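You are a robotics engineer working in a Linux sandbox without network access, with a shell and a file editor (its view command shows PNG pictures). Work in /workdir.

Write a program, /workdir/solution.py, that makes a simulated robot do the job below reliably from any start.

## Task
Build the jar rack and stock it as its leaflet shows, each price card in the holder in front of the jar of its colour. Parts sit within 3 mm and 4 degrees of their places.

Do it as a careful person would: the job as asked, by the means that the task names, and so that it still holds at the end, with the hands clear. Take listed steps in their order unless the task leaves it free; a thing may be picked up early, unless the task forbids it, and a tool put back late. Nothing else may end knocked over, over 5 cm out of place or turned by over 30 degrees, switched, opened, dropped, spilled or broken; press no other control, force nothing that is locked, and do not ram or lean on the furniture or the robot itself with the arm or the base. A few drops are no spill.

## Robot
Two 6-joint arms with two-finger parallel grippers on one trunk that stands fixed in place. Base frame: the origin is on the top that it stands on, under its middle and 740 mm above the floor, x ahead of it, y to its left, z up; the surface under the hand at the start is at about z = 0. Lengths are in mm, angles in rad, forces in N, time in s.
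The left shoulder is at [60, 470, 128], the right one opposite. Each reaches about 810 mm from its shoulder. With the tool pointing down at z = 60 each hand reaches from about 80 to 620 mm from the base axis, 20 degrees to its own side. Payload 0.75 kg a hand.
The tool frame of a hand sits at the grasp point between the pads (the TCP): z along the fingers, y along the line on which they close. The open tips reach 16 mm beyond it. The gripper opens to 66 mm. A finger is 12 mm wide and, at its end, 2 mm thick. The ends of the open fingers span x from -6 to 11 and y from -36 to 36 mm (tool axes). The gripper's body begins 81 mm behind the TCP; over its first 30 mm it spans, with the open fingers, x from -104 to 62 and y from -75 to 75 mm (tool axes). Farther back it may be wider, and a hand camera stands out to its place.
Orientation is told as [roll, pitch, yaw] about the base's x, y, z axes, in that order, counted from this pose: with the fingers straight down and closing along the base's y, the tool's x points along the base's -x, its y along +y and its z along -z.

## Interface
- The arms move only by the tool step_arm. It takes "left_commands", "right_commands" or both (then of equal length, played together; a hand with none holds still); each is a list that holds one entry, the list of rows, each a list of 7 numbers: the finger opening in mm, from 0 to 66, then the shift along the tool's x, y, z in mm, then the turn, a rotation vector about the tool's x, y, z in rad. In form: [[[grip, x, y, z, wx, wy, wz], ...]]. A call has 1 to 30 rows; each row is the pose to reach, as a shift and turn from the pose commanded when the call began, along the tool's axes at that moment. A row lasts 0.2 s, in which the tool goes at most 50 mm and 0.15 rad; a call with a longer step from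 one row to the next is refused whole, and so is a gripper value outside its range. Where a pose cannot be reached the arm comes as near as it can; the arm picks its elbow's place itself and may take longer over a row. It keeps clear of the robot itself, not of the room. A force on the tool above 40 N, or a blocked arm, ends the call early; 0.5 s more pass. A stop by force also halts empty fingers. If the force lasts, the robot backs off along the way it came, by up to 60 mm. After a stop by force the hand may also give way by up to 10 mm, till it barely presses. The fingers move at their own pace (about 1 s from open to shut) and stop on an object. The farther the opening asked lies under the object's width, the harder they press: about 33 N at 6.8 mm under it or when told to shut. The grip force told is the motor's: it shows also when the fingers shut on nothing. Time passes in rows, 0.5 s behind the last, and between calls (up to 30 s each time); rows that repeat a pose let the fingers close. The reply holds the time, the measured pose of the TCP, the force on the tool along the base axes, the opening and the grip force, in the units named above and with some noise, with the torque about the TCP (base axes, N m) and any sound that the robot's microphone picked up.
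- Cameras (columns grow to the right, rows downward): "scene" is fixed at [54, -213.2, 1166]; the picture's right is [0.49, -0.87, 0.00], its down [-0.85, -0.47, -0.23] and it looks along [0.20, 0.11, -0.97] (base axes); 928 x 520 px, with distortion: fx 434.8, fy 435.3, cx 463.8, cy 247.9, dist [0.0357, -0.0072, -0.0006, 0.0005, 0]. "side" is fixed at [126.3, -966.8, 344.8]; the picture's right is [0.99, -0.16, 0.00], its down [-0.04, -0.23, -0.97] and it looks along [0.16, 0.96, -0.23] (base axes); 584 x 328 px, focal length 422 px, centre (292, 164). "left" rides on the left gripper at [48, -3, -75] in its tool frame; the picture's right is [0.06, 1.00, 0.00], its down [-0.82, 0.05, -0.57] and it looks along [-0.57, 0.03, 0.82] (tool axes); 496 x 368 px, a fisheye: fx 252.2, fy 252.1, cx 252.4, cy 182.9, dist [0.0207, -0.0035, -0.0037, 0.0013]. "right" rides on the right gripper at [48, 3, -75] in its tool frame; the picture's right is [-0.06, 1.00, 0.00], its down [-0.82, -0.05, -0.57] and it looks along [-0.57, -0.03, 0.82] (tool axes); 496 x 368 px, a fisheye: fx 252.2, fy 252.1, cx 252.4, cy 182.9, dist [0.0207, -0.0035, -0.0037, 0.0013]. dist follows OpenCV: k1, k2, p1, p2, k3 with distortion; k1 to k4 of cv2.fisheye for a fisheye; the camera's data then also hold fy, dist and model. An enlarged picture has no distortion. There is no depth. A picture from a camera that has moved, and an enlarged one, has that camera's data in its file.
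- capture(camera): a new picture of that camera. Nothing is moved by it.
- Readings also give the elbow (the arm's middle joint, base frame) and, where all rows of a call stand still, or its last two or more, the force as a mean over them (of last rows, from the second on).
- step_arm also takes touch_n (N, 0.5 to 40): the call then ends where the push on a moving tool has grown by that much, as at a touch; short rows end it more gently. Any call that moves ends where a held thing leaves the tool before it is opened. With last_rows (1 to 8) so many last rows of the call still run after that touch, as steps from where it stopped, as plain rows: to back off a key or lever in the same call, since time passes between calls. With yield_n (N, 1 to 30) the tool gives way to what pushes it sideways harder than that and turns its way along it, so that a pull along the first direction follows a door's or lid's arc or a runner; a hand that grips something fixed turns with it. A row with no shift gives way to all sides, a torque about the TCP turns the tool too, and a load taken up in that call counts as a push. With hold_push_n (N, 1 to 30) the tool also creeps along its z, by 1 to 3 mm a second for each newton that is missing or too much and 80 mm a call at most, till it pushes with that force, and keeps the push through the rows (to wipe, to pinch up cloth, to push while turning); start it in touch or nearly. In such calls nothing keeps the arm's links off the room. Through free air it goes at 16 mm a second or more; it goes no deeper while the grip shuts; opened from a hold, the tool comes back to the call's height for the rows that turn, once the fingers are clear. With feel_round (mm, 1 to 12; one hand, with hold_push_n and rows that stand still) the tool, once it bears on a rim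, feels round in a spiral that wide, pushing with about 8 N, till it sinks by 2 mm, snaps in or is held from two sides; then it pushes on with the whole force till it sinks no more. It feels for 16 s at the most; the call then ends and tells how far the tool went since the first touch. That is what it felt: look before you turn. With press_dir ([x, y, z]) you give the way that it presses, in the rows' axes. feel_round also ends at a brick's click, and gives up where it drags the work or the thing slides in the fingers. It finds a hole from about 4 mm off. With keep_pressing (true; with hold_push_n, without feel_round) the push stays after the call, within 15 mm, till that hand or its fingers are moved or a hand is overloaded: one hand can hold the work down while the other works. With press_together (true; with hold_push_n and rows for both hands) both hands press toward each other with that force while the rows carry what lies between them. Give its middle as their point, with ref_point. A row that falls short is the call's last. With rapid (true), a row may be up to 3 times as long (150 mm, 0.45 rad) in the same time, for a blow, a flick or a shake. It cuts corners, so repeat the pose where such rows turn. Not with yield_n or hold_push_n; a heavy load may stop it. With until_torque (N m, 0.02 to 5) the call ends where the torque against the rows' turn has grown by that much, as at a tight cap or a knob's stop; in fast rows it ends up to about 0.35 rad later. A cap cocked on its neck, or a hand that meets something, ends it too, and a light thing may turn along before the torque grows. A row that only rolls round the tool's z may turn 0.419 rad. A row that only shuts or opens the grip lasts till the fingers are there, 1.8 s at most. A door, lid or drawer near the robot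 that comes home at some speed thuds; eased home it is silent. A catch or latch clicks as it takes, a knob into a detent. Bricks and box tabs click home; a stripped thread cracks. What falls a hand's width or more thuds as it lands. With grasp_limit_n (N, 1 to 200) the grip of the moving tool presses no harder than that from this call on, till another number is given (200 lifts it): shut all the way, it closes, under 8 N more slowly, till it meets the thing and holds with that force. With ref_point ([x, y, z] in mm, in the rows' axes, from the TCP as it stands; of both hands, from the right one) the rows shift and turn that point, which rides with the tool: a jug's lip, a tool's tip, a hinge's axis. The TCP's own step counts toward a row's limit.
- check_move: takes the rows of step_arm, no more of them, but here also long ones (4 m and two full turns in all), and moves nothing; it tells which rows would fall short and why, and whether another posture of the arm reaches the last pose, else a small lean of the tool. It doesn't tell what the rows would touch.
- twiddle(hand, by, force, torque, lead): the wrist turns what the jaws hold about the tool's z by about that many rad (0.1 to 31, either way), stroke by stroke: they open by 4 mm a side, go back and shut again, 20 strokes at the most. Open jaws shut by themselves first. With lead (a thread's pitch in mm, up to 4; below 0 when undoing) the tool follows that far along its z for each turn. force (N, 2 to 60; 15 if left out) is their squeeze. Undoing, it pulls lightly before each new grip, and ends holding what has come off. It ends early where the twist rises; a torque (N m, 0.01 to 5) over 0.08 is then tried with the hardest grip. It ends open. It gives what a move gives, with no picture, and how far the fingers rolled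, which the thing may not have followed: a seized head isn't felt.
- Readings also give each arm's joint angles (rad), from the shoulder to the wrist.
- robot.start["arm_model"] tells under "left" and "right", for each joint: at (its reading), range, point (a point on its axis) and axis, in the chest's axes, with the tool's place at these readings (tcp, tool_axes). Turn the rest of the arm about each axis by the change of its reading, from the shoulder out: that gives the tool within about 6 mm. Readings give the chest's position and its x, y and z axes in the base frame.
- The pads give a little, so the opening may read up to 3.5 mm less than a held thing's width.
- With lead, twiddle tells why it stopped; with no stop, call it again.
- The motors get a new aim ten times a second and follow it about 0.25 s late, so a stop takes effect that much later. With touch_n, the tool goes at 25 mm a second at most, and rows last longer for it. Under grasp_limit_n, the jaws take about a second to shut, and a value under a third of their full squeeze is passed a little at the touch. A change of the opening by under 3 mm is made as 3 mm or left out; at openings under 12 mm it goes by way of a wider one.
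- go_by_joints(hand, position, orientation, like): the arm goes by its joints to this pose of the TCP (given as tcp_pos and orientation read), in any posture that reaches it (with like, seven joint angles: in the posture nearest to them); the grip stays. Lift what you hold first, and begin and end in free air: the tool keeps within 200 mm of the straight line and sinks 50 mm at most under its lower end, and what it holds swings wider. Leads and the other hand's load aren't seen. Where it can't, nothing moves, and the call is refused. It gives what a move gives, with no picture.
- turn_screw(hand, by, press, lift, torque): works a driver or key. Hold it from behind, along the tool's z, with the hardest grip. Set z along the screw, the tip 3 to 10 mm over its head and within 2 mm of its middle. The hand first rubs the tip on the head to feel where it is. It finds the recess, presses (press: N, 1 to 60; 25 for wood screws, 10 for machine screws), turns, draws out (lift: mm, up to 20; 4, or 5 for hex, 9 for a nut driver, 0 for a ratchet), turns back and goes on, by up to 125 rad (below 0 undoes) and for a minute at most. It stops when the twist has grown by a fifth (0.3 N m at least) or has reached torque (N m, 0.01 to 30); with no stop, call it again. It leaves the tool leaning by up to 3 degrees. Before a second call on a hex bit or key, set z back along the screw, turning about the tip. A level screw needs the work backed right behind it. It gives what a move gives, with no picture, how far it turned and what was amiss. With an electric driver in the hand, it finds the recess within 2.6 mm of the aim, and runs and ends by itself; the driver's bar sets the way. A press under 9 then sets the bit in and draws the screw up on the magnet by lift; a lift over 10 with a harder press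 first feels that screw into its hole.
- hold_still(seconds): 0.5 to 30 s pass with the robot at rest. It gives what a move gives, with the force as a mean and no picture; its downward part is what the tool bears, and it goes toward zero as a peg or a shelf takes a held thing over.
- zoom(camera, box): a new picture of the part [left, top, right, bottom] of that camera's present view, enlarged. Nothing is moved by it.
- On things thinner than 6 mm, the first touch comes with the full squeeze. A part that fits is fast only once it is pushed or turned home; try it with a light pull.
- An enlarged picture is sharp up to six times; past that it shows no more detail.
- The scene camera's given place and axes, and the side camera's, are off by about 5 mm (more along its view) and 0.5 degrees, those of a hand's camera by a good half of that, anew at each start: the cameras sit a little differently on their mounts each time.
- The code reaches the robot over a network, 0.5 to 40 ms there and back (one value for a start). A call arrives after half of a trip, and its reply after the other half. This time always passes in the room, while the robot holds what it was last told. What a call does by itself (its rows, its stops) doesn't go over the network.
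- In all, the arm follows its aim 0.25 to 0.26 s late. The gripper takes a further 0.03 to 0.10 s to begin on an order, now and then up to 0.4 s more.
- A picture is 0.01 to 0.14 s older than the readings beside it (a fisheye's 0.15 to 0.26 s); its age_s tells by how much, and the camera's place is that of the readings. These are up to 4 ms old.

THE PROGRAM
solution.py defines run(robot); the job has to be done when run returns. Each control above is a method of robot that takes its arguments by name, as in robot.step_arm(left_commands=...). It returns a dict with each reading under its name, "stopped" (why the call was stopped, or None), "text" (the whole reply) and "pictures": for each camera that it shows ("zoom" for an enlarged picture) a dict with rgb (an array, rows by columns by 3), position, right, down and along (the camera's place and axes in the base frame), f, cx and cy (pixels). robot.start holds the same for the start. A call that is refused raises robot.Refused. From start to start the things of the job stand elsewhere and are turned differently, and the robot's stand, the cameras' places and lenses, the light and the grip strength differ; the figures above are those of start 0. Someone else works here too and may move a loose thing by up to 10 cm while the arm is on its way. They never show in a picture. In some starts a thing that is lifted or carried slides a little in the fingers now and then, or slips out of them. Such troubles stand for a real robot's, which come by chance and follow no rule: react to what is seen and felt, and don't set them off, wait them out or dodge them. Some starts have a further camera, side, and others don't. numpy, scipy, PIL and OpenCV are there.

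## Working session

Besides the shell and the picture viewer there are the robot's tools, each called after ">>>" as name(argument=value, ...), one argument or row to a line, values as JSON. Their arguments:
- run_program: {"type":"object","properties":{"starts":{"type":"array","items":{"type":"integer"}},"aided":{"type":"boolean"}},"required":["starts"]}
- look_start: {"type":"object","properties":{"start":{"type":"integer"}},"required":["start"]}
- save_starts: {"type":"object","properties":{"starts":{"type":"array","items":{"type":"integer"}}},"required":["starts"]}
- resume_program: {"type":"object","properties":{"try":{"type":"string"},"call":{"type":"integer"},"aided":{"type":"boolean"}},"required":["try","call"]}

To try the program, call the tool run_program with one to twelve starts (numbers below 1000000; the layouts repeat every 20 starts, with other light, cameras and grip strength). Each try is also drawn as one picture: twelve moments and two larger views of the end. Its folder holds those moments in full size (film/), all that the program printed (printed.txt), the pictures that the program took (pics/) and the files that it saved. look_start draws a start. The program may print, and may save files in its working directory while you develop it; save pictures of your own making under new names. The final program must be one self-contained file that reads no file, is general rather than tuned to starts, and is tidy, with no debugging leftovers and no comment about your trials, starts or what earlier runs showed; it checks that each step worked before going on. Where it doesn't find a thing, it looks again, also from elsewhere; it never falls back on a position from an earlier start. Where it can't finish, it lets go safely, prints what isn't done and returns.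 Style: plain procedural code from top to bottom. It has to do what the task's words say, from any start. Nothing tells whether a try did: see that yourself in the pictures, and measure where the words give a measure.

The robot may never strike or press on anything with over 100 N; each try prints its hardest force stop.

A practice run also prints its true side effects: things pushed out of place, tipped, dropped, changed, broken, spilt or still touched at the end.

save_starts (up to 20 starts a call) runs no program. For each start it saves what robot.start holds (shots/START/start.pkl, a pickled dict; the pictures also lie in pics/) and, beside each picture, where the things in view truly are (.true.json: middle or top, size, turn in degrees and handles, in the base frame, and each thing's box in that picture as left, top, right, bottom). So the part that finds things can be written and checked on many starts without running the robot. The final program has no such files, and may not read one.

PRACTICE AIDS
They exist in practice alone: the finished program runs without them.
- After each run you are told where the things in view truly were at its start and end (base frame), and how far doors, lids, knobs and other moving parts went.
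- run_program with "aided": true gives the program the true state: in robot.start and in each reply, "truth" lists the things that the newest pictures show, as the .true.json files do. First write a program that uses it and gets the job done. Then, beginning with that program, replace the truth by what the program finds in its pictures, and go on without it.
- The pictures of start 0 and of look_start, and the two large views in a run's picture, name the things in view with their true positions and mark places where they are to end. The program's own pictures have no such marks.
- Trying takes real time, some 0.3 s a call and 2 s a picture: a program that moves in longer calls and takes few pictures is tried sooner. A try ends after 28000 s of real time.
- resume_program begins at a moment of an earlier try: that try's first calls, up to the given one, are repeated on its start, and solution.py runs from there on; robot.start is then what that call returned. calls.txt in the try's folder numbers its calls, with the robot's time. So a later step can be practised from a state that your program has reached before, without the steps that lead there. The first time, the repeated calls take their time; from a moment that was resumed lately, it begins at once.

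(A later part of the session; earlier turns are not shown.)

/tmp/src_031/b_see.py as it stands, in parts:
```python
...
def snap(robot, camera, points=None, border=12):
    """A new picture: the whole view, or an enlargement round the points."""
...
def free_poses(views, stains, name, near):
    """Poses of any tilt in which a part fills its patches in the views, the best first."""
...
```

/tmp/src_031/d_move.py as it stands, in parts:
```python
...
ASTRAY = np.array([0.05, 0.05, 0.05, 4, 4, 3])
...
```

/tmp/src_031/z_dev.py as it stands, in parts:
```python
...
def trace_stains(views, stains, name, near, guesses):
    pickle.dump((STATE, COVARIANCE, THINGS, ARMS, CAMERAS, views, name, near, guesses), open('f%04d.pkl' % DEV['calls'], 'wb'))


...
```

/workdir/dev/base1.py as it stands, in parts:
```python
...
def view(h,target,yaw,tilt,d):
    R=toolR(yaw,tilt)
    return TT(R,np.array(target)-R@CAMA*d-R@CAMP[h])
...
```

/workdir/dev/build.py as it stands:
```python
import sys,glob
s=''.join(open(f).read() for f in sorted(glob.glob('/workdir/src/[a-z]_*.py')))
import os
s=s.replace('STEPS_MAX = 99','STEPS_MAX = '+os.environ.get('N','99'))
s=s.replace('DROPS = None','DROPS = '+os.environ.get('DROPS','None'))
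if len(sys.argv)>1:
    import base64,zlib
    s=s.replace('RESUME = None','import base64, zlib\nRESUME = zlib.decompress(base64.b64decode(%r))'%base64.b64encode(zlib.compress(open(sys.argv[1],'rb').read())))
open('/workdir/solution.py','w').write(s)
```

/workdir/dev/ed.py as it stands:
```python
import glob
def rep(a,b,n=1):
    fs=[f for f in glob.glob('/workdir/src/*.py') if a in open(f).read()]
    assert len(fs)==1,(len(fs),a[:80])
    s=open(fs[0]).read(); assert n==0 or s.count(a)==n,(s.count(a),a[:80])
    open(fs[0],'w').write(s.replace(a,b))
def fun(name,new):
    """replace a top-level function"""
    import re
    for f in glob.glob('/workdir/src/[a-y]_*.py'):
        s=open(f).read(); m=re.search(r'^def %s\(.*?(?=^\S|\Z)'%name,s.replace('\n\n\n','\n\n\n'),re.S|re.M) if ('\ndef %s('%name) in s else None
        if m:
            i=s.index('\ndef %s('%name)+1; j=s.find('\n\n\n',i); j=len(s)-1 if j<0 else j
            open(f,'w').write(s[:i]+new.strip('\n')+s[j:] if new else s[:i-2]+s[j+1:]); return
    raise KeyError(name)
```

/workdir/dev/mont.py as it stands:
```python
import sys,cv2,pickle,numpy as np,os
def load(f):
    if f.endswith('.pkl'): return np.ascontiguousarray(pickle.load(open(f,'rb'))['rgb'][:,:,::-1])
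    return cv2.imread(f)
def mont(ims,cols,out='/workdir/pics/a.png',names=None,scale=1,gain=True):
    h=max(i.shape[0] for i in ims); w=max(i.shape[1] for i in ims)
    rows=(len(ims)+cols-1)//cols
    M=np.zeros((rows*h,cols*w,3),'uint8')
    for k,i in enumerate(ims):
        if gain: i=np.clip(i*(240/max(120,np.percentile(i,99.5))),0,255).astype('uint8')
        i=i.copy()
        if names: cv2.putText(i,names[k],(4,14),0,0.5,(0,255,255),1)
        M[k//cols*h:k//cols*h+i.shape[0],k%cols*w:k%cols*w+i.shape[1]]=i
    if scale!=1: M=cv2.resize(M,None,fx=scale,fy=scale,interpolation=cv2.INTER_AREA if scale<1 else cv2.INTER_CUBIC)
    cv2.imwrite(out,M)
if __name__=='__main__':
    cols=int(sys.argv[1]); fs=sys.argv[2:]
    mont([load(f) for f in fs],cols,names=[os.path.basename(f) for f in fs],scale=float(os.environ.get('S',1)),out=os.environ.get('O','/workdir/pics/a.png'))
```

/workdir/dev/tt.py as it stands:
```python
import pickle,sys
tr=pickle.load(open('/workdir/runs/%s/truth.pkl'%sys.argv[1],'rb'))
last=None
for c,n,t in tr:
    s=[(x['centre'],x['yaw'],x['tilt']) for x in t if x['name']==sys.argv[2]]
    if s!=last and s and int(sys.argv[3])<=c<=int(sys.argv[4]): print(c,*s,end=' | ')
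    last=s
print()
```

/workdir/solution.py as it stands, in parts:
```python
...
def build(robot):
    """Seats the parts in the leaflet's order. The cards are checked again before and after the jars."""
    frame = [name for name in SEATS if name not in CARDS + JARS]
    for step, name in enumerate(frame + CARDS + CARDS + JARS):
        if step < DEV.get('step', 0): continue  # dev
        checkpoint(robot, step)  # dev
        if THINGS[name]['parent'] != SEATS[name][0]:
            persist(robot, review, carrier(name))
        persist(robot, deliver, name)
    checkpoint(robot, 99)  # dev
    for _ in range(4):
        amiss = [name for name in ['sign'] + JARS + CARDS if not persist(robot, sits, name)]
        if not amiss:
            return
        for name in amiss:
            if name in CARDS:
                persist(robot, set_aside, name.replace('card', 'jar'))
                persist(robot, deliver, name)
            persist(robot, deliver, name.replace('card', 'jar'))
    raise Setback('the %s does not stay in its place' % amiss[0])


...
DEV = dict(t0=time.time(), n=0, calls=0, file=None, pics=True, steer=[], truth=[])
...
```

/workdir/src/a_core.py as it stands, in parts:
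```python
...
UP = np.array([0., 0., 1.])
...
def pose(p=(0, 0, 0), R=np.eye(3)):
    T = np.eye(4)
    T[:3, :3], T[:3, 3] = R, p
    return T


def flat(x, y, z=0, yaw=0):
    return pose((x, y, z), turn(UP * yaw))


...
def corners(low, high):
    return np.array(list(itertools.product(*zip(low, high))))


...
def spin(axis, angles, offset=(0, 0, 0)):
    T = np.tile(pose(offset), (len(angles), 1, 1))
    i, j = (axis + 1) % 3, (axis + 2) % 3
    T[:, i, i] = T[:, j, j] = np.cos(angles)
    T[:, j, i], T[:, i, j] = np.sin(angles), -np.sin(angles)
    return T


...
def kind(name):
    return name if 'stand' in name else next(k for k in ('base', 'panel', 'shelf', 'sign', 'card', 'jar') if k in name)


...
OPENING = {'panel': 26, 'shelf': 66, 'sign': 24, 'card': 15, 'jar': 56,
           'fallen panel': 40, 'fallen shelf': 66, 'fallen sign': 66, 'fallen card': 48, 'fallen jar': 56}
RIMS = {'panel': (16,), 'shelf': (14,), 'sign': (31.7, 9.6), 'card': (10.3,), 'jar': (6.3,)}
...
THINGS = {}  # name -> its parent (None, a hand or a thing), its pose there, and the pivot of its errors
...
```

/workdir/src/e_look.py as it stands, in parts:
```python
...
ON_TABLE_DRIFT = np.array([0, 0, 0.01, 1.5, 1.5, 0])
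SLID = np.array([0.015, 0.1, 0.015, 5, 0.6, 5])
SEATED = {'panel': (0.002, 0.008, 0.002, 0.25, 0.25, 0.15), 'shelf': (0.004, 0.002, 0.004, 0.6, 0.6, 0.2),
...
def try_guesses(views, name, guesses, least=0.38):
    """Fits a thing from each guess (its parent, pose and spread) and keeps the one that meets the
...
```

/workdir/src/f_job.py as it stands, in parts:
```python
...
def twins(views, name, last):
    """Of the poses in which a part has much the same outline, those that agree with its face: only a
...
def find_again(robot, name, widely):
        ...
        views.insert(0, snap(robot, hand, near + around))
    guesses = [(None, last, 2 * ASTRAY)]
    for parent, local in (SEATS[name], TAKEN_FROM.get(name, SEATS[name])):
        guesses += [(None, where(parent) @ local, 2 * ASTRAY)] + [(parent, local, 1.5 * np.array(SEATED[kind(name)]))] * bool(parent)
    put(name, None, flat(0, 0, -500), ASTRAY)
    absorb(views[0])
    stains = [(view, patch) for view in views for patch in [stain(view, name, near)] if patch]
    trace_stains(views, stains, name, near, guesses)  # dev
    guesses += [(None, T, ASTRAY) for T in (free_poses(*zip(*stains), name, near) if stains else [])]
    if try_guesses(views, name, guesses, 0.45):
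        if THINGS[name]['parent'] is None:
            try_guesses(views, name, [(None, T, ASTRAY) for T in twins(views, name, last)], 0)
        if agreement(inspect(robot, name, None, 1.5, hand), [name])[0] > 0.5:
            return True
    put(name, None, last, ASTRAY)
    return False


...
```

```bash
cd /workdir; cat > /tmp/x.py <<'EOF'
from ed import *
rep('''    guesses += [(None, T, ASTRAY) for T in (free_poses(*zip(*stains), name, near) if stains else [])]
    if try_guesses(views, name, guesses, 0.45):
        if THINGS[name]['parent'] is None:
            try_guesses(views, name, [(None, T, ASTRAY) for T in twins(views, name, last)], 0)
''','''    poses = free_poses(*zip(*stains), name, near) if stains else []
    guesses += [(None, T, ASTRAY) for T in poses]
    if poses and kind(name) == 'jar':  # only its lid has edges, which takes closer views
        middle, axis = poses[0][:3] @ [0, 0, 30, 1], poses[0][:3, 2]
        views = [snap(robot, view['camera'], middle + 50 * corners(-np.ones(3), np.ones(3))) for view in views]
        guesses += [(None, flat(*middle[:2], 20.3, np.arctan2(axis[1], axis[0])) @ spin(1, [end * np.pi / 2])[0] @ pose(-30 * UP), LYING)
                    for end in (1, -1)]
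        trace_stains(views, stains, name, near, guesses)  # dev
    if try_guesses(views, name, guesses, 0.45):
        if THINGS[name]['parent'] is None:
            try_guesses(views, name, [(None, T, THINGS[name]['sigma']) for T in twins(views, name, last)], 0)
''')
rep('''SLID = np''','''LYING = np.array([0.01, 0.01, 0.15, 5, 5, 0.5])
SLID = np''')
rep("'fallen card': 48, 'fallen jar': 56}","'fallen card': 48, 'fallen jar': 62}")
EOF
PYTHONPATH=dev python3 /tmp/x.py; grep -n "DROPS" runs/032_start{1,3,5,7,9,10}/log.txt; cat dev/sm.sh dev/lg.sh
```

```text
runs/032_start1/log.txt:1:   0    0 DROPS {'pink jar': 4}
runs/032_start3/log.txt:1:   0    0 DROPS {'yellow jar': 4}
runs/032_start5/log.txt:1:   0    0 DROPS {'red jar': 4}
runs/032_start7/log.txt:1:   0    0 DROPS {'yellow jar': 4}
runs/032_start9/log.txt:1:   0    0 DROPS {'pink jar': 4}
runs/032_start10/log.txt:1:   0    0 DROPS {'red jar': 4}
#!/bin/bash
# one line per part
awk -v a=${2:-0} -v b=${3:-99999} '$1+0>=a && $1+0<=b' /workdir/runs/$1/log.txt | grep -v "move.*stops so far\| pic \|inspect\|at grip\| find \| card [a-z]* [0-9] " | awk '{c=$1; $1=""; $2=""; s=$0;
 if ($3=="CHECKPOINT") {printf "\n%s:", c} else if ($3=="hover") {printf " h"} else if ($3=="sink") {printf "%s,", $4} else if ($3=="gap") {printf " g%s",$4} else {printf " |%s", substr(s,1,90)} }' | sed 's/  */ /g; s/\[ /[/g; s/ \]/]/g; s/seated [a-z]* [a-z0-9]* */S /g'; echo
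#!/bin/bash
awk -v a=${2:-0} -v b=${3:-99999} '$1+0>=a && $1+0<=b' /workdir/runs/$1/log.txt | grep -v "move.*stops so far\| pic \|CHECK" | cut -c1-130 | awk '{ $2=""; printf "%s |", $0; if ($0 ~ /seated|SETB/) print "" }' | sed 's/  */ /g; s/inspect [a-z]* [a-z0-9]* */i/g'; echo
```

```bash
cd /workdir; cat > /tmp/x.py <<'EOF'
from ed import *
rep("if step < DEV.get('step', 0): continue  # dev","if step < DEV.get('step', 0) or kind(name) in SKIP: continue  # dev")
rep("DROPS = None\n","DROPS = None\nSKIP = ()\n")
EOF
PYTHONPATH=dev python3 /tmp/x.py; sed -i "s|^if len(sys.argv)|s=s.replace('SKIP = ()','SKIP = '+os.environ.get('SKIP','()'))\nif len(sys.argv)|" dev/build.py; N=10 SKIP="('sign','card')" DROPS="{'purple jar':4,'blue jar':4,'yellow jar':4}" python3 dev/build.py; grep -n "^SKIP\|^DROPS\|^STEPS_MAX" solution.py; python3 -c "import ast;ast.parse(open('solution.py').read())"
```

```text
2088:DROPS = {'purple jar':4,'blue jar':4,'yellow jar':4}
2089:SKIP = ('sign','card')
2090:STEPS_MAX = 10
```

>>> run_program(
  starts=[1,3,5,7,9,10],
  aided=true,
)

```text
start 1: the program ran to its end; ended at 1045 s after 658 calls; force stops 0; side effects: jr jar blue is still touched; picture: runs/033_start1/film.png
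truly, at the start (base frame, mm): jar rack base middle [257.0, -76.0, 15.0], turned -174.0 degrees; stepped side panel middle [542.0, 226.0, 104.0], turned -120.0 degrees; stepped side panel middle [506.0, 165.0, 104.0], turned -120.0 degrees; jar shelf middle [133.0, 295.0, 9.0], turned 162.0 degrees; jar shelf middle [346.0, 224.0, 9.0], turned -95.0 degrees; rack sign middle [489.0, -82.0, 36.0], turned -103.0 degrees; red sweet jar middle [338.0, -371.0, 30.0], turned -147.0 degrees; red price card middle [462.0, -433.0, 25.0], turned -83.0 degrees; yellow sweet jar middle [152.0, -269.0, 30.0], turned -115.0 degrees; yellow price card middle [504.0, -428.0, 25.0], turned -83.0 degrees; green sweet jar middle [242.0, -255.0, 30.0], turned -108.0 degrees; green price card middle [446.0, -298.0, 25.0], turned -83.0 degrees; purple sweet jar middle [198.0, -459.0, 30.0], turned -178.0 degrees; purple price card middle [496.0, -360.0, 25.0], turned -83.0 degrees; pink sweet jar middle [326.0, -481.0, 30.0], turned -121.0 degrees; pink price card middle [454.0, -365.0, 25.0], turned -83.0 degrees
truly, at the end (base frame, mm): jar rack base middle [257.0, -76.0, 15.0], turned -174.0 degrees; stepped side panel middle [136.0, -89.0, 108.0], turned -174.0 degrees; stepped side panel middle [378.0, -64.0, 108.0], turned -174.0 degrees; jar shelf middle [252.0, -33.0, 57.0], turned -175.0 degrees; jar shelf middle [260.0, -97.0, 111.0], turned -174.0 degrees; rack sign middle [489.0, -82.0, 36.0], turned -103.0 degrees; red sweet jar middle [338.0, -371.0, 30.0], turned -147.0 degrees; red price card middle [462.0, -433.0, 25.0], turned -83.0 degrees; yellow sweet jar middle [152.0, -269.0, 30.0], turned -115.0 degrees; yellow price card middle [504.0, -428.0, 25.0],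 turned -83.0 degrees; green sweet jar middle [242.0, -255.0, 30.0], turned -108.0 degrees; green price card middle [446.0, -298.0, 25.0], turned -83.0 degrees; purple sweet jar middle [333.0, -95.0, 140.0], turned -86.0 degrees; purple price card middle [496.0, -360.0, 25.0], turned -83.0 degrees; pink sweet jar middle [259.0, -101.0, 140.0], turned 19.0 degrees; pink price card middle [454.0, -365.0, 25.0], turned -83.0 degrees
Setback: the purple jar has slipped out of the fingers.
Setback: the blue jar has slipped out of the fingers.
Setback: the blue jar is not to be seen.
Setback: the blue jar is not to be seen.
Setback: the blue jar is not to be seen.
The blue jar has slid in the fingers.
Setback: the blue jar is not where it was.
Setback: the blue jar is not where it was.
Giving up: the blue jar cannot be put in its place. Not in place: sign, purple card, pink card, blue card, red card, yellow card, green card, blue jar, red jar, yellow jar, green jar.
Setback: there is no room to put the blue jar down.
Setback: there is no room to put the blue jar down.
Setback: there is no room to put the blue jar down.
Setback: there is no room to put the blue jar down.
Setback: there is no room to put the blue jar down.
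Setback: there is no room to put the blue jar down.
The hands could not be brought clear: the blue jar cannot be put in its place.

start 3: the program ran to its end; ended at 1781 s after 969 calls; force stops 0; side effects: none; picture: runs/033_start3/film.png
truly, at the start (base frame, mm): jar rack base middle [238.0, -155.0, 15.0], turned -170.0 degrees; stepped side panel middle [558.0, 171.0, 104.0], turned -81.0 degrees; stepped side panel middle [569.0, 102.0, 104.0], turned -81.0 degrees; jar shelf middle [126.0, 233.0, 9.0], turned 61.0 degrees; jar shelf middle [401.0, 187.0, 9.0], turned -91.0 degrees; rack sign middle [482.0, -115.0, 36.0], turned -96.0 degrees; red sweet jar middle [310.0, -403.0, 30.0], turned -89.0 degrees; red price card middle [404.0, -488.0, 25.0], turned -90.0 degrees; yellow sweet jar middle [176.0, -347.0, 30.0], turned -92.0 degrees; yellow price card middle [447.0, -488.0, 25.0], turned -90.0 degrees; green sweet jar middle [320.0, -334.0, 30.0], turned 94.0 degrees; green price card middle [403.0, -352.0, 25.0], turned -90.0 degrees; purple sweet jar middle [262.0, -528.0, 30.0], turned 34.0 degrees; purple price card middle [446.0, -420.0, 25.0], turned -90.0 degrees; pink sweet jar middle [342.0, -507.0, 30.0], turned -75.0 degrees; pink price card middle [404.0, -420.0, 25.0], turned -90.0 degrees
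truly, at the end (base frame, mm): jar rack base middle [238.0, -156.0, 15.0], turned -169.0 degrees; stepped side panel middle [118.0, -179.0, 108.0], turned -169.0 degrees; stepped side panel middle [358.0, -133.0, 108.0], turned -169.0 degrees; jar shelf middle [242.0, -175.0, 111.0], turned -169.0 degrees; jar shelf middle [231.0, -112.0, 57.0], turned -169.0 degrees; rack sign middle [482.0, -115.0, 36.0], turned -96.0 degrees; red sweet jar middle [302.0, -103.0, 86.0], turned 88.0 degrees; red price card middle [404.0, -488.0, 25.0], turned -90.0 degrees; yellow sweet jar middle [198.0, -330.0, 21.0], turned -45.0 degrees; yellow price card middle [447.0, -488.0, 25.0], turned -90.0 degrees; green sweet jar middle [320.0, -334.0, 30.0], turned 94.0 degrees; green price card middle [403.0, -352.0, 25.0], turned -90.0 degrees; purple sweet jar middle [314.0, -167.0, 140.0], turned 161.0 degrees; purple price card middle [446.0, -420.0, 25.0], turned -90.0 degrees; pink sweet jar middle [244.0, -179.0, 140.0], turned -34.0 degrees; pink price card middle [404.0, -420.0, 25.0], turned -90.0 degrees
Setback: the shelf 1 is not where it was.
The shelf 1 has slid in the fingers.
Setback: the shelf 2 has slipped out of the fingers.
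Setback: the shelf 2 has slipped out of the fingers.
Setback: the shelf 2 has slipped out of the fingers.
Setback: the purple jar has slipped out of the fingers.
Setback: the blue jar has slipped out of the fingers.
Setback: the blue jar is out of reach.
Setback: the yellow jar has slipped out of the fingers.
Setback: the yellow jar is not to be seen.
Setback: the yellow jar is not to be seen.
Setback: the yellow jar is not to be seen.
Setback: the yellow jar is not to be seen.
Setback: the yellow jar is not to be seen.
Giving up: the yellow jar cannot be put in its place. Not in place: sign, purple card, pink card, blue card, red card, yellow card, green card, yellow jar, green jar.

start 5: the program ran to its end; ended at 1510 s after 880 calls; force stops 0; side effects: none; picture: runs/033_start5/film.png
truly, at the start (base frame, mm): jar rack base middle [317.0, -7.0, 15.0], turned 88.0 degrees; stepped side panel middle [530.0, 259.0, 104.0], turned -86.0 degrees; stepped side panel middle [535.0, 190.0, 104.0], turned -86.0 degrees; jar shelf middle [230.0, 402.0, 9.0], turned 77.0 degrees; jar shelf middle [361.0, 338.0, 9.0], turned -93.0 degrees; rack sign middle [454.0, -68.0, 36.0], turned -82.0 degrees; red sweet jar middle [329.0, -304.0, 30.0], turned -105.0 degrees; red price card middle [405.0, -410.0, 25.0], turned -85.0 degrees; yellow sweet jar middle [177.0, -193.0, 30.0], turned -115.0 degrees; yellow price card middle [447.0, -407.0, 25.0], turned -85.0 degrees; green sweet jar middle [250.0, -224.0, 30.0], turned -115.0 degrees; green price card middle [394.0, -274.0, 25.0], turned -85.0 degrees; purple sweet jar middle [134.0, -319.0, 30.0], turned 72.0 degrees; purple price card middle [442.0, -339.0, 25.0], turned -85.0 degrees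; pink sweet jar middle [312.0, -391.0, 30.0], turned -111.0 degrees; pink price card middle [399.0, -342.0, 25.0], turned -85.0 degrees
truly, at the end (base frame, mm): jar rack base middle [317.0, -7.0, 15.0], turned 88.0 degrees; stepped side panel middle [321.0, 115.0, 108.0], turned 88.0 degrees; stepped side panel middle [313.0, -128.0, 108.0], turned 88.0 degrees; jar shelf middle [361.0, -8.0, 57.0], turned 88.0 degrees; jar shelf middle [297.0, -6.0, 111.0], turned 88.0 degrees; rack sign middle [454.0, -68.0, 36.0], turned -82.0 degrees; red sweet jar middle [355.0, -80.0, 86.0], turned -47.0 degrees; red price card middle [405.0, -410.0, 25.0], turned -85.0 degrees; yellow sweet jar middle [357.0, -7.0, 86.0], turned -165.0 degrees; yellow price card middle [447.0, -407.0, 25.0], turned -85.0 degrees; green sweet jar middle [359.0, 64.0, 86.0], turned -118.0 degrees; green price card middle [394.0, -274.0, 25.0], turned -85.0 degrees; purple sweet jar middle [289.0, -79.0, 140.0], turned 141.0 degrees; purple price card middle [442.0, -339.0, 25.0], turned -85.0 degrees; pink sweet jar middle [292.0, -6.0, 140.0], turned 172.0 degrees; pink price card middle [399.0, -342.0, 25.0], turned -85.0 degrees
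Setback: the shelf 2 is not where it was.
Setback: the purple jar has slipped out of the fingers.
Setback: the blue jar has slipped out of the fingers.
Setback: the blue jar is not to be seen.
Setback: the blue jar is not to be seen.
Setback: the yellow jar has slipped out of the fingers.
Setback: the yellow jar is not to be seen.
Setback: the yellow jar is not where it was.
RuntimeError: enough

start 7: the program ran to its end; ended at 949 s after 612 calls; force stops 0; side effects: none; picture: runs/033_start7/film.png
truly, at the start (base frame, mm): jar rack base middle [229.0, -33.0, 15.0], turned 112.0 degrees; stepped side panel middle [541.0, 292.0, 104.0], turned -104.0 degrees; stepped side panel middle [524.0, 225.0, 104.0], turned -104.0 degrees; jar shelf middle [255.0, 333.0, 9.0], turned -89.0 degrees; jar shelf middle [351.0, 360.0, 9.0], turned -86.0 degrees; rack sign middle [469.0, -19.0, 36.0], turned -97.0 degrees; red sweet jar middle [340.0, -338.0, 30.0], turned -89.0 degrees; red price card middle [470.0, -366.0, 25.0], turned -68.0 degrees; yellow sweet jar middle [198.0, -239.0, 30.0], turned 88.0 degrees; yellow price card middle [509.0, -350.0, 25.0], turned -68.0 degrees; green sweet jar middle [333.0, -259.0, 30.0], turned -79.0 degrees; green price card middle [418.0, -240.0, 25.0], turned -68.0 degrees; purple sweet jar middle [169.0, -323.0, 30.0], turned 12.0 degrees; purple price card middle [484.0, -287.0, 25.0], turned -68.0 degrees; pink sweet jar middle [253.0, -404.0, 30.0], turned -76.0 degrees; pink price card middle [444.0, -303.0, 25.0], turned -68.0 degrees
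truly, at the end (base frame, mm): jar rack base middle [229.0, -33.0, 15.0], turned 112.0 degrees; stepped side panel middle [183.0, 80.0, 108.0], turned 112.0 degrees; stepped side panel middle [275.0, -146.0, 108.0], turned 112.0 degrees; jar shelf middle [210.0, -41.0, 111.0], turned 112.0 degrees; jar shelf middle [269.0, -17.0, 57.0], turned 112.0 degrees; rack sign middle [469.0, -19.0, 36.0], turned -97.0 degrees; red sweet jar middle [290.0, -85.0, 89.0], turned -19.0 degrees; red price card middle [470.0, -366.0, 25.0], turned -68.0 degrees; yellow sweet jar middle [264.0, -18.0, 86.0], turned -50.0 degrees; yellow price card middle [509.0, -350.0, 25.0], turned -68.0 degrees; green sweet jar middle [238.0, 49.0, 86.0], turned -147.0 degrees; green price card middle [418.0, -240.0, 25.0], turned -68.0 degrees; purple sweet jar middle [232.0, -110.0, 140.0], turned 147.0 degrees; purple price card middle [484.0, -287.0, 25.0], turned -68.0 degrees; pink sweet jar middle [205.0, -42.0, 140.0], turned 139.0 degrees; pink price card middle [444.0, -303.0, 25.0], turned -68.0 degrees
Setback: the purple jar has slipped out of the fingers.
Setback: the blue jar has slipped out of the fingers.
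The red jar has slid in the fingers.
Setback: the red jar is not where it should be in the hand.
Setback: the yellow jar has slipped out of the fingers.
RuntimeError: enough

start 9: the program ran to its end; ended at 975 s after 608 calls; force stops 0; side effects: none; picture: runs/033_start9/film.png
truly, at the start (base frame, mm): jar rack base middle [254.0, -64.0, 15.0], turned 129.0 degrees; stepped side panel middle [523.0, 192.0, 104.0], turned -97.0 degrees; stepped side panel middle [514.0, 122.0, 104.0], turned -97.0 degrees; jar shelf middle [197.0, 260.0, 9.0], turned -107.0 degrees; jar shelf middle [337.0, 275.0, 9.0], turned -80.0 degrees; rack sign middle [471.0, -102.0, 36.0], turned -98.0 degrees; red sweet jar middle [345.0, -354.0, 30.0], turned -120.0 degrees; red price card middle [437.0, -435.0, 25.0], turned -95.0 degrees; yellow sweet jar middle [196.0, -282.0, 30.0], turned -91.0 degrees; yellow price card middle [480.0, -439.0, 25.0], turned -95.0 degrees; green sweet jar middle [378.0, -277.0, 30.0], turned -100.0 degrees; green price card middle [449.0, -300.0, 25.0], turned -95.0 degrees; purple sweet jar middle [183.0, -398.0, 30.0], turned -78.0 degrees; purple price card middle [486.0, -371.0, 25.0], turned -95.0 degrees; pink sweet jar middle [304.0, -439.0, 30.0], turned -118.0 degrees; pink price card middle [443.0, -368.0, 25.0], turned -95.0 degrees
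truly, at the end (base frame, mm): jar rack base middle [254.0, -64.0, 15.0], turned 129.0 degrees; stepped side panel middle [176.0, 30.0, 108.0], turned 129.0 degrees; stepped side panel middle [331.0, -158.0, 108.0], turned 129.0 degrees; jar shelf middle [238.0, -77.0, 111.0], turned 129.0 degrees; jar shelf middle [288.0, -36.0, 57.0], turned 129.0 degrees; rack sign middle [471.0, -102.0, 36.0], turned -98.0 degrees; red sweet jar middle [331.0, -95.0, 86.0], turned -20.0 degrees; red price card middle [437.0, -435.0, 25.0], turned -95.0 degrees; yellow sweet jar middle [285.0, -39.0, 86.0], turned 120.0 degrees; yellow price card middle [480.0, -439.0, 25.0], turned -95.0 degrees; green sweet jar middle [239.0, 16.0, 86.0], turned -135.0 degrees; green price card middle [449.0, -300.0, 25.0], turned -95.0 degrees; purple sweet jar middle [280.0, -137.0, 140.0], turned -166.0 degrees; purple price card middle [486.0, -371.0, 25.0], turned -95.0 degrees; pink sweet jar middle [234.0, -80.0, 140.0], turned -153.0 degrees; pink price card middle [443.0, -368.0, 25.0], turned -95.0 degrees
Setback: the purple jar has slipped out of the fingers.
Setback: the blue jar has slipped out of the fingers.
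Setback: the yellow jar has slipped out of the fingers.
RuntimeError: enough

start 10: the program ran to its end; ended at 1306 s after 817 calls; force stops 0; side effects: none; picture: runs/033_start10/film.png
truly, at the start (base frame, mm): jar rack base middle [204.0, -25.0, 15.0], turned 96.0 degrees; stepped side panel middle [502.0, 255.0, 104.0], turned -63.0 degrees; stepped side panel middle [534.0, 192.0, 104.0], turned -63.0 degrees; jar shelf middle [172.0, 292.0, 9.0], turned -101.0 degrees; jar shelf middle [325.0, 352.0, 9.0], turned -71.0 degrees; rack sign middle [420.0, -13.0, 36.0], turned -66.0 degrees; red sweet jar middle [346.0, -294.0, 30.0], turned -90.0 degrees; red price card middle [416.0, -345.0, 25.0], turned -117.0 degrees; yellow sweet jar middle [197.0, -232.0, 30.0], turned -93.0 degrees; yellow price card middle [454.0, -364.0, 25.0], turned -117.0 degrees; green sweet jar middle [311.0, -221.0, 30.0], turned 110.0 degrees; green price card middle [479.0, -224.0, 25.0], turned -117.0 degrees; purple sweet jar middle [104.0, -292.0, 30.0], turned 62.0 degrees; purple price card middle [485.0, -304.0, 25.0], turned -117.0 degrees; pink sweet jar middle [318.0, -425.0, 30.0], turned -100.0 degrees; pink price card middle [447.0, -284.0, 25.0], turned -117.0 degrees
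truly, at the end (base frame, mm): jar rack base middle [204.0, -25.0, 15.0], turned 96.0 degrees; stepped side panel middle [191.0, 96.0, 108.0], turned 96.0 degrees; stepped side panel middle [218.0, -146.0, 108.0], turned 96.0 degrees; jar shelf middle [184.0, -28.0, 111.0], turned 96.0 degrees; jar shelf middle [249.0, -20.0, 57.0], turned 96.0 degrees; rack sign middle [420.0, -13.0, 36.0], turned -66.0 degrees; red sweet jar middle [252.0, -93.0, 86.0], turned 157.0 degrees; red price card middle [416.0, -345.0, 25.0], turned -117.0 degrees; yellow sweet jar middle [244.0, -21.0, 86.0], turned 128.0 degrees; yellow price card middle [454.0, -364.0, 25.0], turned -117.0 degrees; green sweet jar middle [235.0, 51.0, 86.0], turned 11.0 degrees; green price card middle [479.0, -224.0, 25.0], turned -117.0 degrees; purple sweet jar middle [188.0, -99.0, 140.0], turned 85.0 degrees; purple price card middle [485.0, -304.0, 25.0], turned -117.0 degrees; pink sweet jar middle [178.0, -28.0, 140.0], turned 117.0 degrees; pink price card middle [447.0, -284.0, 25.0], turned -117.0 degrees
Setback: the purple jar has slipped out of the fingers.
Setback: the purple jar is not to be seen.
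Setback: the purple jar is not where it was.
Setback: the purple jar is not where it was.
Setback: the blue jar has slipped out of the fingers.
Setback: the yellow jar has slipped out of the fingers.
RuntimeError: enough
```

```bash
cd /workdir; bash dev/sm.sh 033_start1 330 | cut -c1-2500; echo; bash dev/sm.sh 033_start3 100 | cut -c1-1800; echo;  bash dev/sm.sh 033_start7 400| cut -c1-1500
```

```text
 g39.5 h0.8, | S 0.81 83.20 [0.6 -0.3 0.] [1. 0.3 -0.5]
368: | plan blue jar 0.14 right [-0.8 -0.5 42.9] g39.9 | SCRIPTED DROP blue jar 1 [183.3 -384.3 91.7] | SETBACK the blue jar has slipped out of the fingers check_load | twins [266. 208. 210. 272.] | twins [297. 226. 225. 296.] | found blue jar False None [183. -386.5 13.] 44.70 | SETBACK the blue jar is not to be seen persist | found blue jar False None [183. -387.8 13.3] 44.27 | SETBACK the blue jar is not to be seen persist | twins [300. 177. 180. 307.] | found blue jar False None [183.5 -385.6 12.8] 45.30 | SETBACK the blue jar is not to be seen persist | twins [278. 245. 242. 272.] | found blue jar True None [260. -343.8 19.3] 91.12 | plan blue jar inf None None | plan blue jar 8.72 right [2.9 -0.8 14.] g38.4 | SLID right 0.29 [-18.4 -0.5 0.6] [0. 0.6 -0.3] [4.9 -0. 3.1] | SETBACK the blue jar is not where it was pass_on | SETBACK the blue jar is not where it was pass_on | GIVE UP the blue jar cannot be put in its place | SETBACK there is no room to put the blue jar down persist | SETBACK there is no room to put the blue jar down persist | SETBACK there is no room to put the blue jar down persist | SETBACK there is no room to put the blue jar down persist | SETBACK there is no room to put the blue jar down persist | SETBACK there is no room to put the blue jar down persist | END robot 1028 s, cpu 71 s

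 g7.0 h18.2,17.5, h7.4,4.1,4.1, | S 0.88 192.00 [0.4 -0.1 0.] [0. 0.3 0.7]
143: | plan shelf 1 7.66 left [0. 0. 19.] | SETBACK the shelf 1 is not where it was take | moved ['shelf 1'] | plan shelf 1 4.03 right [4.9 0. 19.9] g57.1 | SLID scene 0.52 [-11.9 1.2 19.9] [2.7 6.7 1.4] [7.8 -0.3 -0.4] h8.6,0.6, | S 0.91 396.40 [0.4 -0.1 0.2] [-0.7 -0.2 0.6]
202: | plan shelf 2 7.67 left [0. 0. 19.] g57.2 h10.5,3.2,0.8, | plan shelf 2 0.82 right [0. 0. 19.] g57.2 | move right 4 stopped in row 5 (right hand): the held thing left the tool; the commanded | SETBACK the shelf 2 has slipped out of the fingers send | plain False 0.109 | found shelf 2 True None [240.7 10.4 0.4] 0.10 | plan shelf 2 0.98 right [0. 0. 19.] g57.2 | move right 4 stopped in row 5 (right hand): the held thing left the tool; the commanded | SETBACK the shelf 2 has slipped out of the fingers send | plain False 0.108 | found shelf 2 True None [239.6 10.3 0.4] 0.10 | plan shelf 2 3.38 right [-3.5 0. 18.1] g57.2 | move right 4 stopped in row 5 (right hand): the held thing left the tool; the commanded | SETBACK the shelf 2 has slipped out of the fingers send | plain False 0.102 | found shelf 2 True None [239.5 8.1 -0.] 0.11 | plan shelf 2 4.33 right [-2.7 0. 21.5] g57.2 h8.7,1.1, | S 0.85 300.40 [0.3 -0.1 0.] [-0.1 0.3 0.9]
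363: | plan purple jar 0.07 right [0. 0. 43.] g39.6 | SCRIPTED DROP purple jar 1 [241.7 -538.7 90.3] | SETBACK the purple jar has slipped out of the fingers check_load | twins [344. 225. 222. 338.] | twins [264. 274. 273. 262.] | found purple jar True None [255.9 -531. 24.4] 91.93 | plan purple jar inf None None | plan purple jar 7.84 right [-1.5 2.6 14.] g39.4 g39.4 h2.8,1.6, | S 0.78 60.00 [1.1 0.2 0.] [-0.4 0.6 -0.3]
469: | plan pink jar 0.08 right [0. 0. 43.] g39.4 h1.9,-0.1, | S 0.87 68.00 [0.4 -0.4 -0.] [0.2 -0.1 -0.3]
511: | plan blue jar 0.26 right [-0.9 0. 42.9] g39.4 | SCRIPTED DROP blue jar 1 [178. -425.5 93.4] | SETBACK the blue jar has slipped out of the fingers check_load | twins [152. 239. 235. 146.] | found blue jar True None [171.3 -394.5 20.4] 90.43 | plan blue jar inf None None | plan blue jar inf None None | SETBACK the blue jar is out of reach deliver | twins [83. 207. 212. 99.] | found blue jar True None [170.7 -393.3 23.6] 91.01 | plan blue jar 13.95 right [5.6 -0. 53.3] g39.4 h2.4,-0.1, | S 0.80 109.80 [-0.6 -0.2 0.] [-0.5 -0.7 -0.7]
590: | plan red jar 0.17 right [-0.2 0.9 42.9] g39.4 h3.0,3.0,r0.7, | S 0.86 63.40 [0.7 0.3 -0.1] [0.3 -0.1 -0.5]
625: | plan yellow jar 0.75 right [-1.3 -1.3 42.8] g39.4 | SCRIPTED DROP yellow jar 1 [162.1 -364.6 94.3] | SETBACK the yellow jar has slipped out of the fingers check_load | twins [348. 282. 280. 343.] | twins [390. 258. 256. 385.] | found yellow jar False None [163.4 -357.6 11.] 46.47 | SETBACK the yellow jar is not to be seen persist | twins [364. 259. 262. 369.] | twins [402. 240. 242. 408.] | found yellow jar False None [163.1 -356.8 10.7] 46.91 | SETBACK the yellow jar is not to be seen persist | twins [323. 231. 233. 329.] | twins [405. 242. 240. 401.] | found yellow jar False None [162.1 -355. 10.]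 47.99 | SETBACK the yellow jar is not to be seen persist | twins [351. 264. 266. 356.] | twins [347. 258. 260. 352.] | found yellow jar False None [162.4 -355.7 10.] 48.08 | SETBACK the yellow jar is not to be seen persist | twins [363. 224. 220. 355.] | twins [400. 278. 281. 405.] | found yellow jar False None [159.2 -354.8 8.9] 49.14 | SETBACK the yellow jar is not to be seen persist | GIVE UP the yellow jar cannot be put in its place | END robot 1690 s, cpu 102 s

 | found blue jar True None [254.9 -318.2 22.6] 91.78 | plan blue jar inf None None | plan blue jar 5.65 right [-0. 3. 14.] g38.8 g39.4 h0.0, | S 0.89 109.40 [0.1 -0.3 -0.] [-0.5 0.3 -0.8]
453: | plan red jar 0.22 right [0.5 -0.8 42.9] g39.4 | SLID right 0.11 [6.4 -0. 53.6] [-0. -13.6 -0.] [3.8 0.5 3.7] | SETBACK the red jar is not where it should be in the hand deliver h2.5,1.6, | S 0.68 83.60 [2.1 -1.3 -0.1] [-0.3 -0.1 1.8]
496: | plan yellow jar 2.66 right [-0.5 0.8 55.9] g39.4 | SCRIPTED DROP yellow jar 1 [189.4 -206.1 94.6] | SETBACK the yellow jar has slipped out of the fingers check_load | twins [261. 275. 274. 257.] | found yellow jar True None [202.3 -228.3 21.1] 90.54 | plan yellow jar 7.31 right [4.3 -0. 54.6] g39.4 h1.4,-0.3, | S 0.84 97.00 [0.4 -0.8 -0.1] [0.6 0.4 0.3]
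569: | plan green jar 3.25 right [0. 1.8 55.8] g39.4 h1.8,-0.5, | S 0.82 92.80 [0.9 0.5 -0.] [-0.2 -0.1 -0.5]
612: | Traceback (most recent call last): | END robot 898 s, cpu 57 s
```

```bash
cd /workdir; awk '$1>=453 && $1<=497' runs/033_start7/log.txt | cut -c1-170; cat runs/03[13]_*/log.txt | grep "seated.*jar" | sed 's/[][]/ /g' | awk '{t=sqrt($8*$8+$9*$9); printf "%.2f %.1f %.1f\n",$6,t,$13}' | python3 -c "
import sys,numpy as np
a=np.array([list(map(float,l.split())) for l in sys.stdin]); print(len(a)); print(np.percentile(a,[0,1,5,50,95,99,100],axis=0)); print(a[(a[:,1]>1.6)|(a[:,2]>0.9)|(a[:,0]<0.7)])"
```

```text
 453  678 CHECKPOINT
 454  679    pic 160 scene f426 panelst 0.80/45 cardst 0.77/50 signst 0.74/28 sign 0.35/21 base 0.41/28 shelf2 0.88/28 shelf1 0.49/55
 455  679    pic 161 scene f2564 cardst 0.86/219 redjar 0.85/28 greenjar 0.79/28 purplecard 0.71/24 pinkcard 0.89/22 bluecard 0.59/22 redcard 0.82/24 yellowcard 0.74/23 g
 455  681 plan red jar 0.22 right [ 0.5 -0.8 42.9]
 458  685    pic 162 right f392 cardst 0.64/24 redjar 0.82/39 greenjar 0.79/20
 458  685 inspect red jar [0.8, 39.0] [0.7 0.4 0.5]
 460  687    pic 163 right f309 cardst 0.71/24 redjar 0.78/39 greenjar 0.80/14
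 460  687 inspect red jar [0.8, 38.8] [0.7 0.4 0.5]
 462  688 at grip red jar [-0.1 -0.   0.1] [ 0.5  0.3 -0.1]
 463  689 gap 39.4
 468  702 find red jar 0.61/9 0.71/16 0.36/13
 468  702 SLID right 0.11 [ 6.4 -0.  53.6] [ -0.  -13.6  -0. ] [3.8 0.5 3.7]
 468  702    pic 164 right f220 panel2 0.86/11 cardst 0.75/12 base 0.79/134 shelf2 0.84/24 shelf1 0.85/77 purplejar 0.91/16 redjar 0.70/18 greenjar 0.79/12
 472  712 find red jar 0.00/0 0.58/20 0.39/23
 472  712    pic 165 left f943 panel2 0.88/83 shelf2 0.32/53 shelf1 0.94/19 purplejar 0.57/5 redjar 0.06/19
 474  715 find red jar 0.47/22 0.39/22 0.26/27
 474  715    pic 166 left f1040 panel2 0.70/63 base 0.73/31 shelf2 0.48/26 shelf1 0.94/33 redjar 0.09/20 greenjar 0.83/15
 474  715 inspect red jar [0.3, 57.4] [0.7 1.3 0.6]
 474  715 SETBACK the red jar is not where it should be in the hand deliver
 475  717    pic 167 scene f426 panelst 0.81/37 panel1 0.81/8 cardst 0.77/49 signst 0.77/28 sign 0.35/21 base 0.56/23 shelf2 0.77/40 shelf1 0.62/24
 476  718    pic 168 scene f1637 panelst 0.73/27 panel1 0.76/32 signst 0.84/85 sign 0.76/72 base 0.72/127 shelf2 0.89/108 shelf1 0.89/88 pinkjar 0.86/21 bluejar 0.84/19
 479  726 find red jar 0.57/22 0.57/24 0.06/31
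 479  726    pic 169 left f938 panel2 0.63/89 base 0.79/14 shelf2 0.52/54 shelf1 0.93/13 purplejar 0.91/8 redjar 0.30/10 greenjar 0.89/10
 480  728    pic 170 right f339 panel2 0.76/17 signst 0.93/33 sign 0.94/37 base 0.32/3 shelf2 0.72/87 shelf1 0.87/71 purplejar 0.80/15 redjar 0.70/39
 482  733 find red jar 0.56/23 0.52/16 0.29/28
 482  733    pic 171 left f1038 cardst 0.60/15 sign 0.94/20 shelf2 0.61/34 shelf1 0.85/66 purplejar 0.91/17 pinkjar 0.92/9 redjar 0.50/29 greenjar 0.82/22 purplecard 0.71
 482  733 inspect red jar [0.6, 77.8] [0.6 0.8 0.3]
 484  737 find red jar 0.56/12 0.53/14 0.39/15
 484  738    pic 172 left f1101 panel2 0.69/6 shelf2 0.78/50 shelf1 0.72/82 purplejar 0.93/7 pinkjar 0.85/23 redjar 0.50/14 greenjar 0.63/5
 485  739 find red jar 0.79/25 0.58/34 0.64/32
 485  739    pic 173 right f301 panel2 0.55/15 signst 0.93/30 sign 0.87/41 shelf2 0.83/108 shelf1 0.85/98 redjar 0.63/32
 485  739 inspect red jar [0.6, 46.4] [0.5 0.7 0.3]
 487  742   hover 9.0 [-0.4  0.3]
 488  743   sink 2.5 [-0.3  0.2]
 489  744   sink 1.6 [-1.   0.2]
 494  749    pic 174 left f1058 panel2 0.68/4 cardst 0.85/19 sign 0.94/15 shelf2 0.81/54 shelf1 0.77/94 purplejar 0.79/6 pinkjar 0.87/23 redjar 0.66/30 greenjar 0.64/5 gr
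 495  750    pic 175 right f499 panel2 0.85/24 signst 0.89/6 shelf2 0.90/102 shelf1 0.78/163 redjar 0.68/54
 495  750 inspect red jar [0.7, 83.6] [0.4 0.4 0.2]
 495  750 seated red jar 0.68 83.60 [ 2.1 -1.3 -0.1] [-0.3 -0.1  1.8]
 496  751 CHECKPOINT
 497  752    pic 176 scene f426 panelst 0.80/45 cardst 0.78/49 signst 0.73/20 sign 0.36/21 base 0.66/21 shelf2 0.92/20 shelf1 0.64/15
 497  753 plan yellow jar 2.66 right [-0.5  0.8 55.9]
192
[[ 0.28    0.     -3.6   ]
 [ 0.59    0.1    -2.272 ]
 [ 0.65    0.2    -0.8   ]
 [ 0.81    0.95   -0.1   ]
 [ 0.8845  2.2     1.145 ]
 [ 0.9     2.509   1.6   ]
 [ 0.9     2.8     1.8   ]]
[[ 0.84  2.   -0.5 ]
 [ 0.81  1.9   0.9 ]
 [ 0.65  1.1  -0.2 ]
 [ 0.79  2.3  -0.2 ]
 [ 0.81  2.    0.  ]
 [ 0.62  1.    0.1 ]
 [ 0.69  1.4  -0.2 ]
 [ 0.86  2.3  -0.2 ]
 [ 0.88  2.1  -1.5 ]
 [ 0.84  2.3  -1.  ]
 [ 0.82  1.7   0.8 ]
 [ 0.69  0.9  -0.3 ]
 [ 0.76  0.8   1.2 ]
 [ 0.86  2.1   0.  ]
 [ 0.79  1.2   1.1 ]
 [ 0.75  1.7   0.  ]
 [ 0.83  2.2   0.8 ]
 [ 0.77  2.    1.  ]
 [ 0.84  2.1   0.2 ]
 [ 0.66  0.3   0.3 ]
 [ 0.8   1.3   1.6 ]
 [ 0.84  1.6   1.4 ]
 [ 0.28  0.2  -0.  ]
 [ 0.62  1.   -0.2 ]
 [ 0.65  0.4   0.4 ]
 [ 0.78  1.7   0.5 ]
 [ 0.83  2.6   0.4 ]
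 [ 0.83  1.6   1.2 ]
 [ 0.82  1.3   1.5 ]
 [ 0.68  1.2  -0.3 ]
 [ 0.66  0.7  -0.4 ]
 [ 0.59  1.3   0.4 ]
 [ 0.8   1.5   1.5 ]
 [ 0.83  2.2  -0.3 ]
 [ 0.82  2.5  -0.2 ]
 [ 0.82  1.8   0.9 ]
 [ 0.61  0.6  -0.1 ]
 [ 0.65  0.4  -0.1 ]
 [ 0.84  1.7   0.5 ]
 [ 0.66  1.2  -0.2 ]
 [ 0.63  0.6   0.1 ]
 [ 0.59  0.6  -0.3 ]
 [ 0.88  1.    1.3 ]
 [ 0.84  1.3   1.1 ]
 [ 0.59  0.2  -0.2 ]
 [ 0.63  0.4  -0.5 ]
 [ 0.75  1.7   0.1 ]
 [ 0.65  1.1  -0.2 ]
 [ 0.8   1.7   0.1 ]
 [ 0.67  0.3  -0.6 ]
 [ 0.68  0.7  -0.8 ]
 [ 0.67  0.7  -0.1 ]
 [ 0.68  1.3  -0.1 ]
 [ 0.83  1.7  -3.  ]
 [ 0.83  1.7  -3.6 ]
 [ 0.7   2.5  -0.2 ]
 [ 0.8   2.3  -0.4 ]
 [ 0.68  2.5   1.8 ]
 [ 0.77  2.8  -0.1 ]
 [ 0.89  1.7   1.6 ]
 [ 0.72  2.1   1.4 ]]
```

```bash
cd /workdir; R=runs/033_start7; S=1 python3 dev/mont.py 4 $R/v164.jpg $R/v165.jpg $R/v169.jpg $R/v170.jpg $R/v171.jpg $R/v173.jpg $R/v174.jpg $R/v175.jpg; cd dev; python3 tt.py 033_start7 "red sweet jar" 453 612
```

```text
463 ([339.0, -339.0, 30.0], -88.0, 0) | 464 ([339.0, -339.0, 34.0], -87.0, 0) | 465 ([339.0, -340.0, 96.0], -87.0, 1) | 466 ([345.0, -201.0, 150.0], 56.0, 10) | 467 ([294.0, -86.0, 135.0], 175.0, 1) | 469 ([294.0, -86.0, 135.0], 175.0, 0) | 477 ([349.0, -161.0, 235.0], 41.0, 4) | 478 ([284.0, -88.0, 152.0], -22.0, 24) | 481 ([284.0, -87.0, 152.0], -22.0, 24) | 483 ([290.0, -85.0, 99.0], -20.0, 14) | 486 ([288.0, -86.0, 97.0], -19.0, 13) | 487 ([289.0, -86.0, 97.0], -19.0, 13) | 488 ([288.0, -86.0, 91.0], -19.0, 12) | 489 ([289.0, -85.0, 90.0], -19.0, 12) | 491 ([290.0, -85.0, 89.0], -19.0, 14) | 
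```

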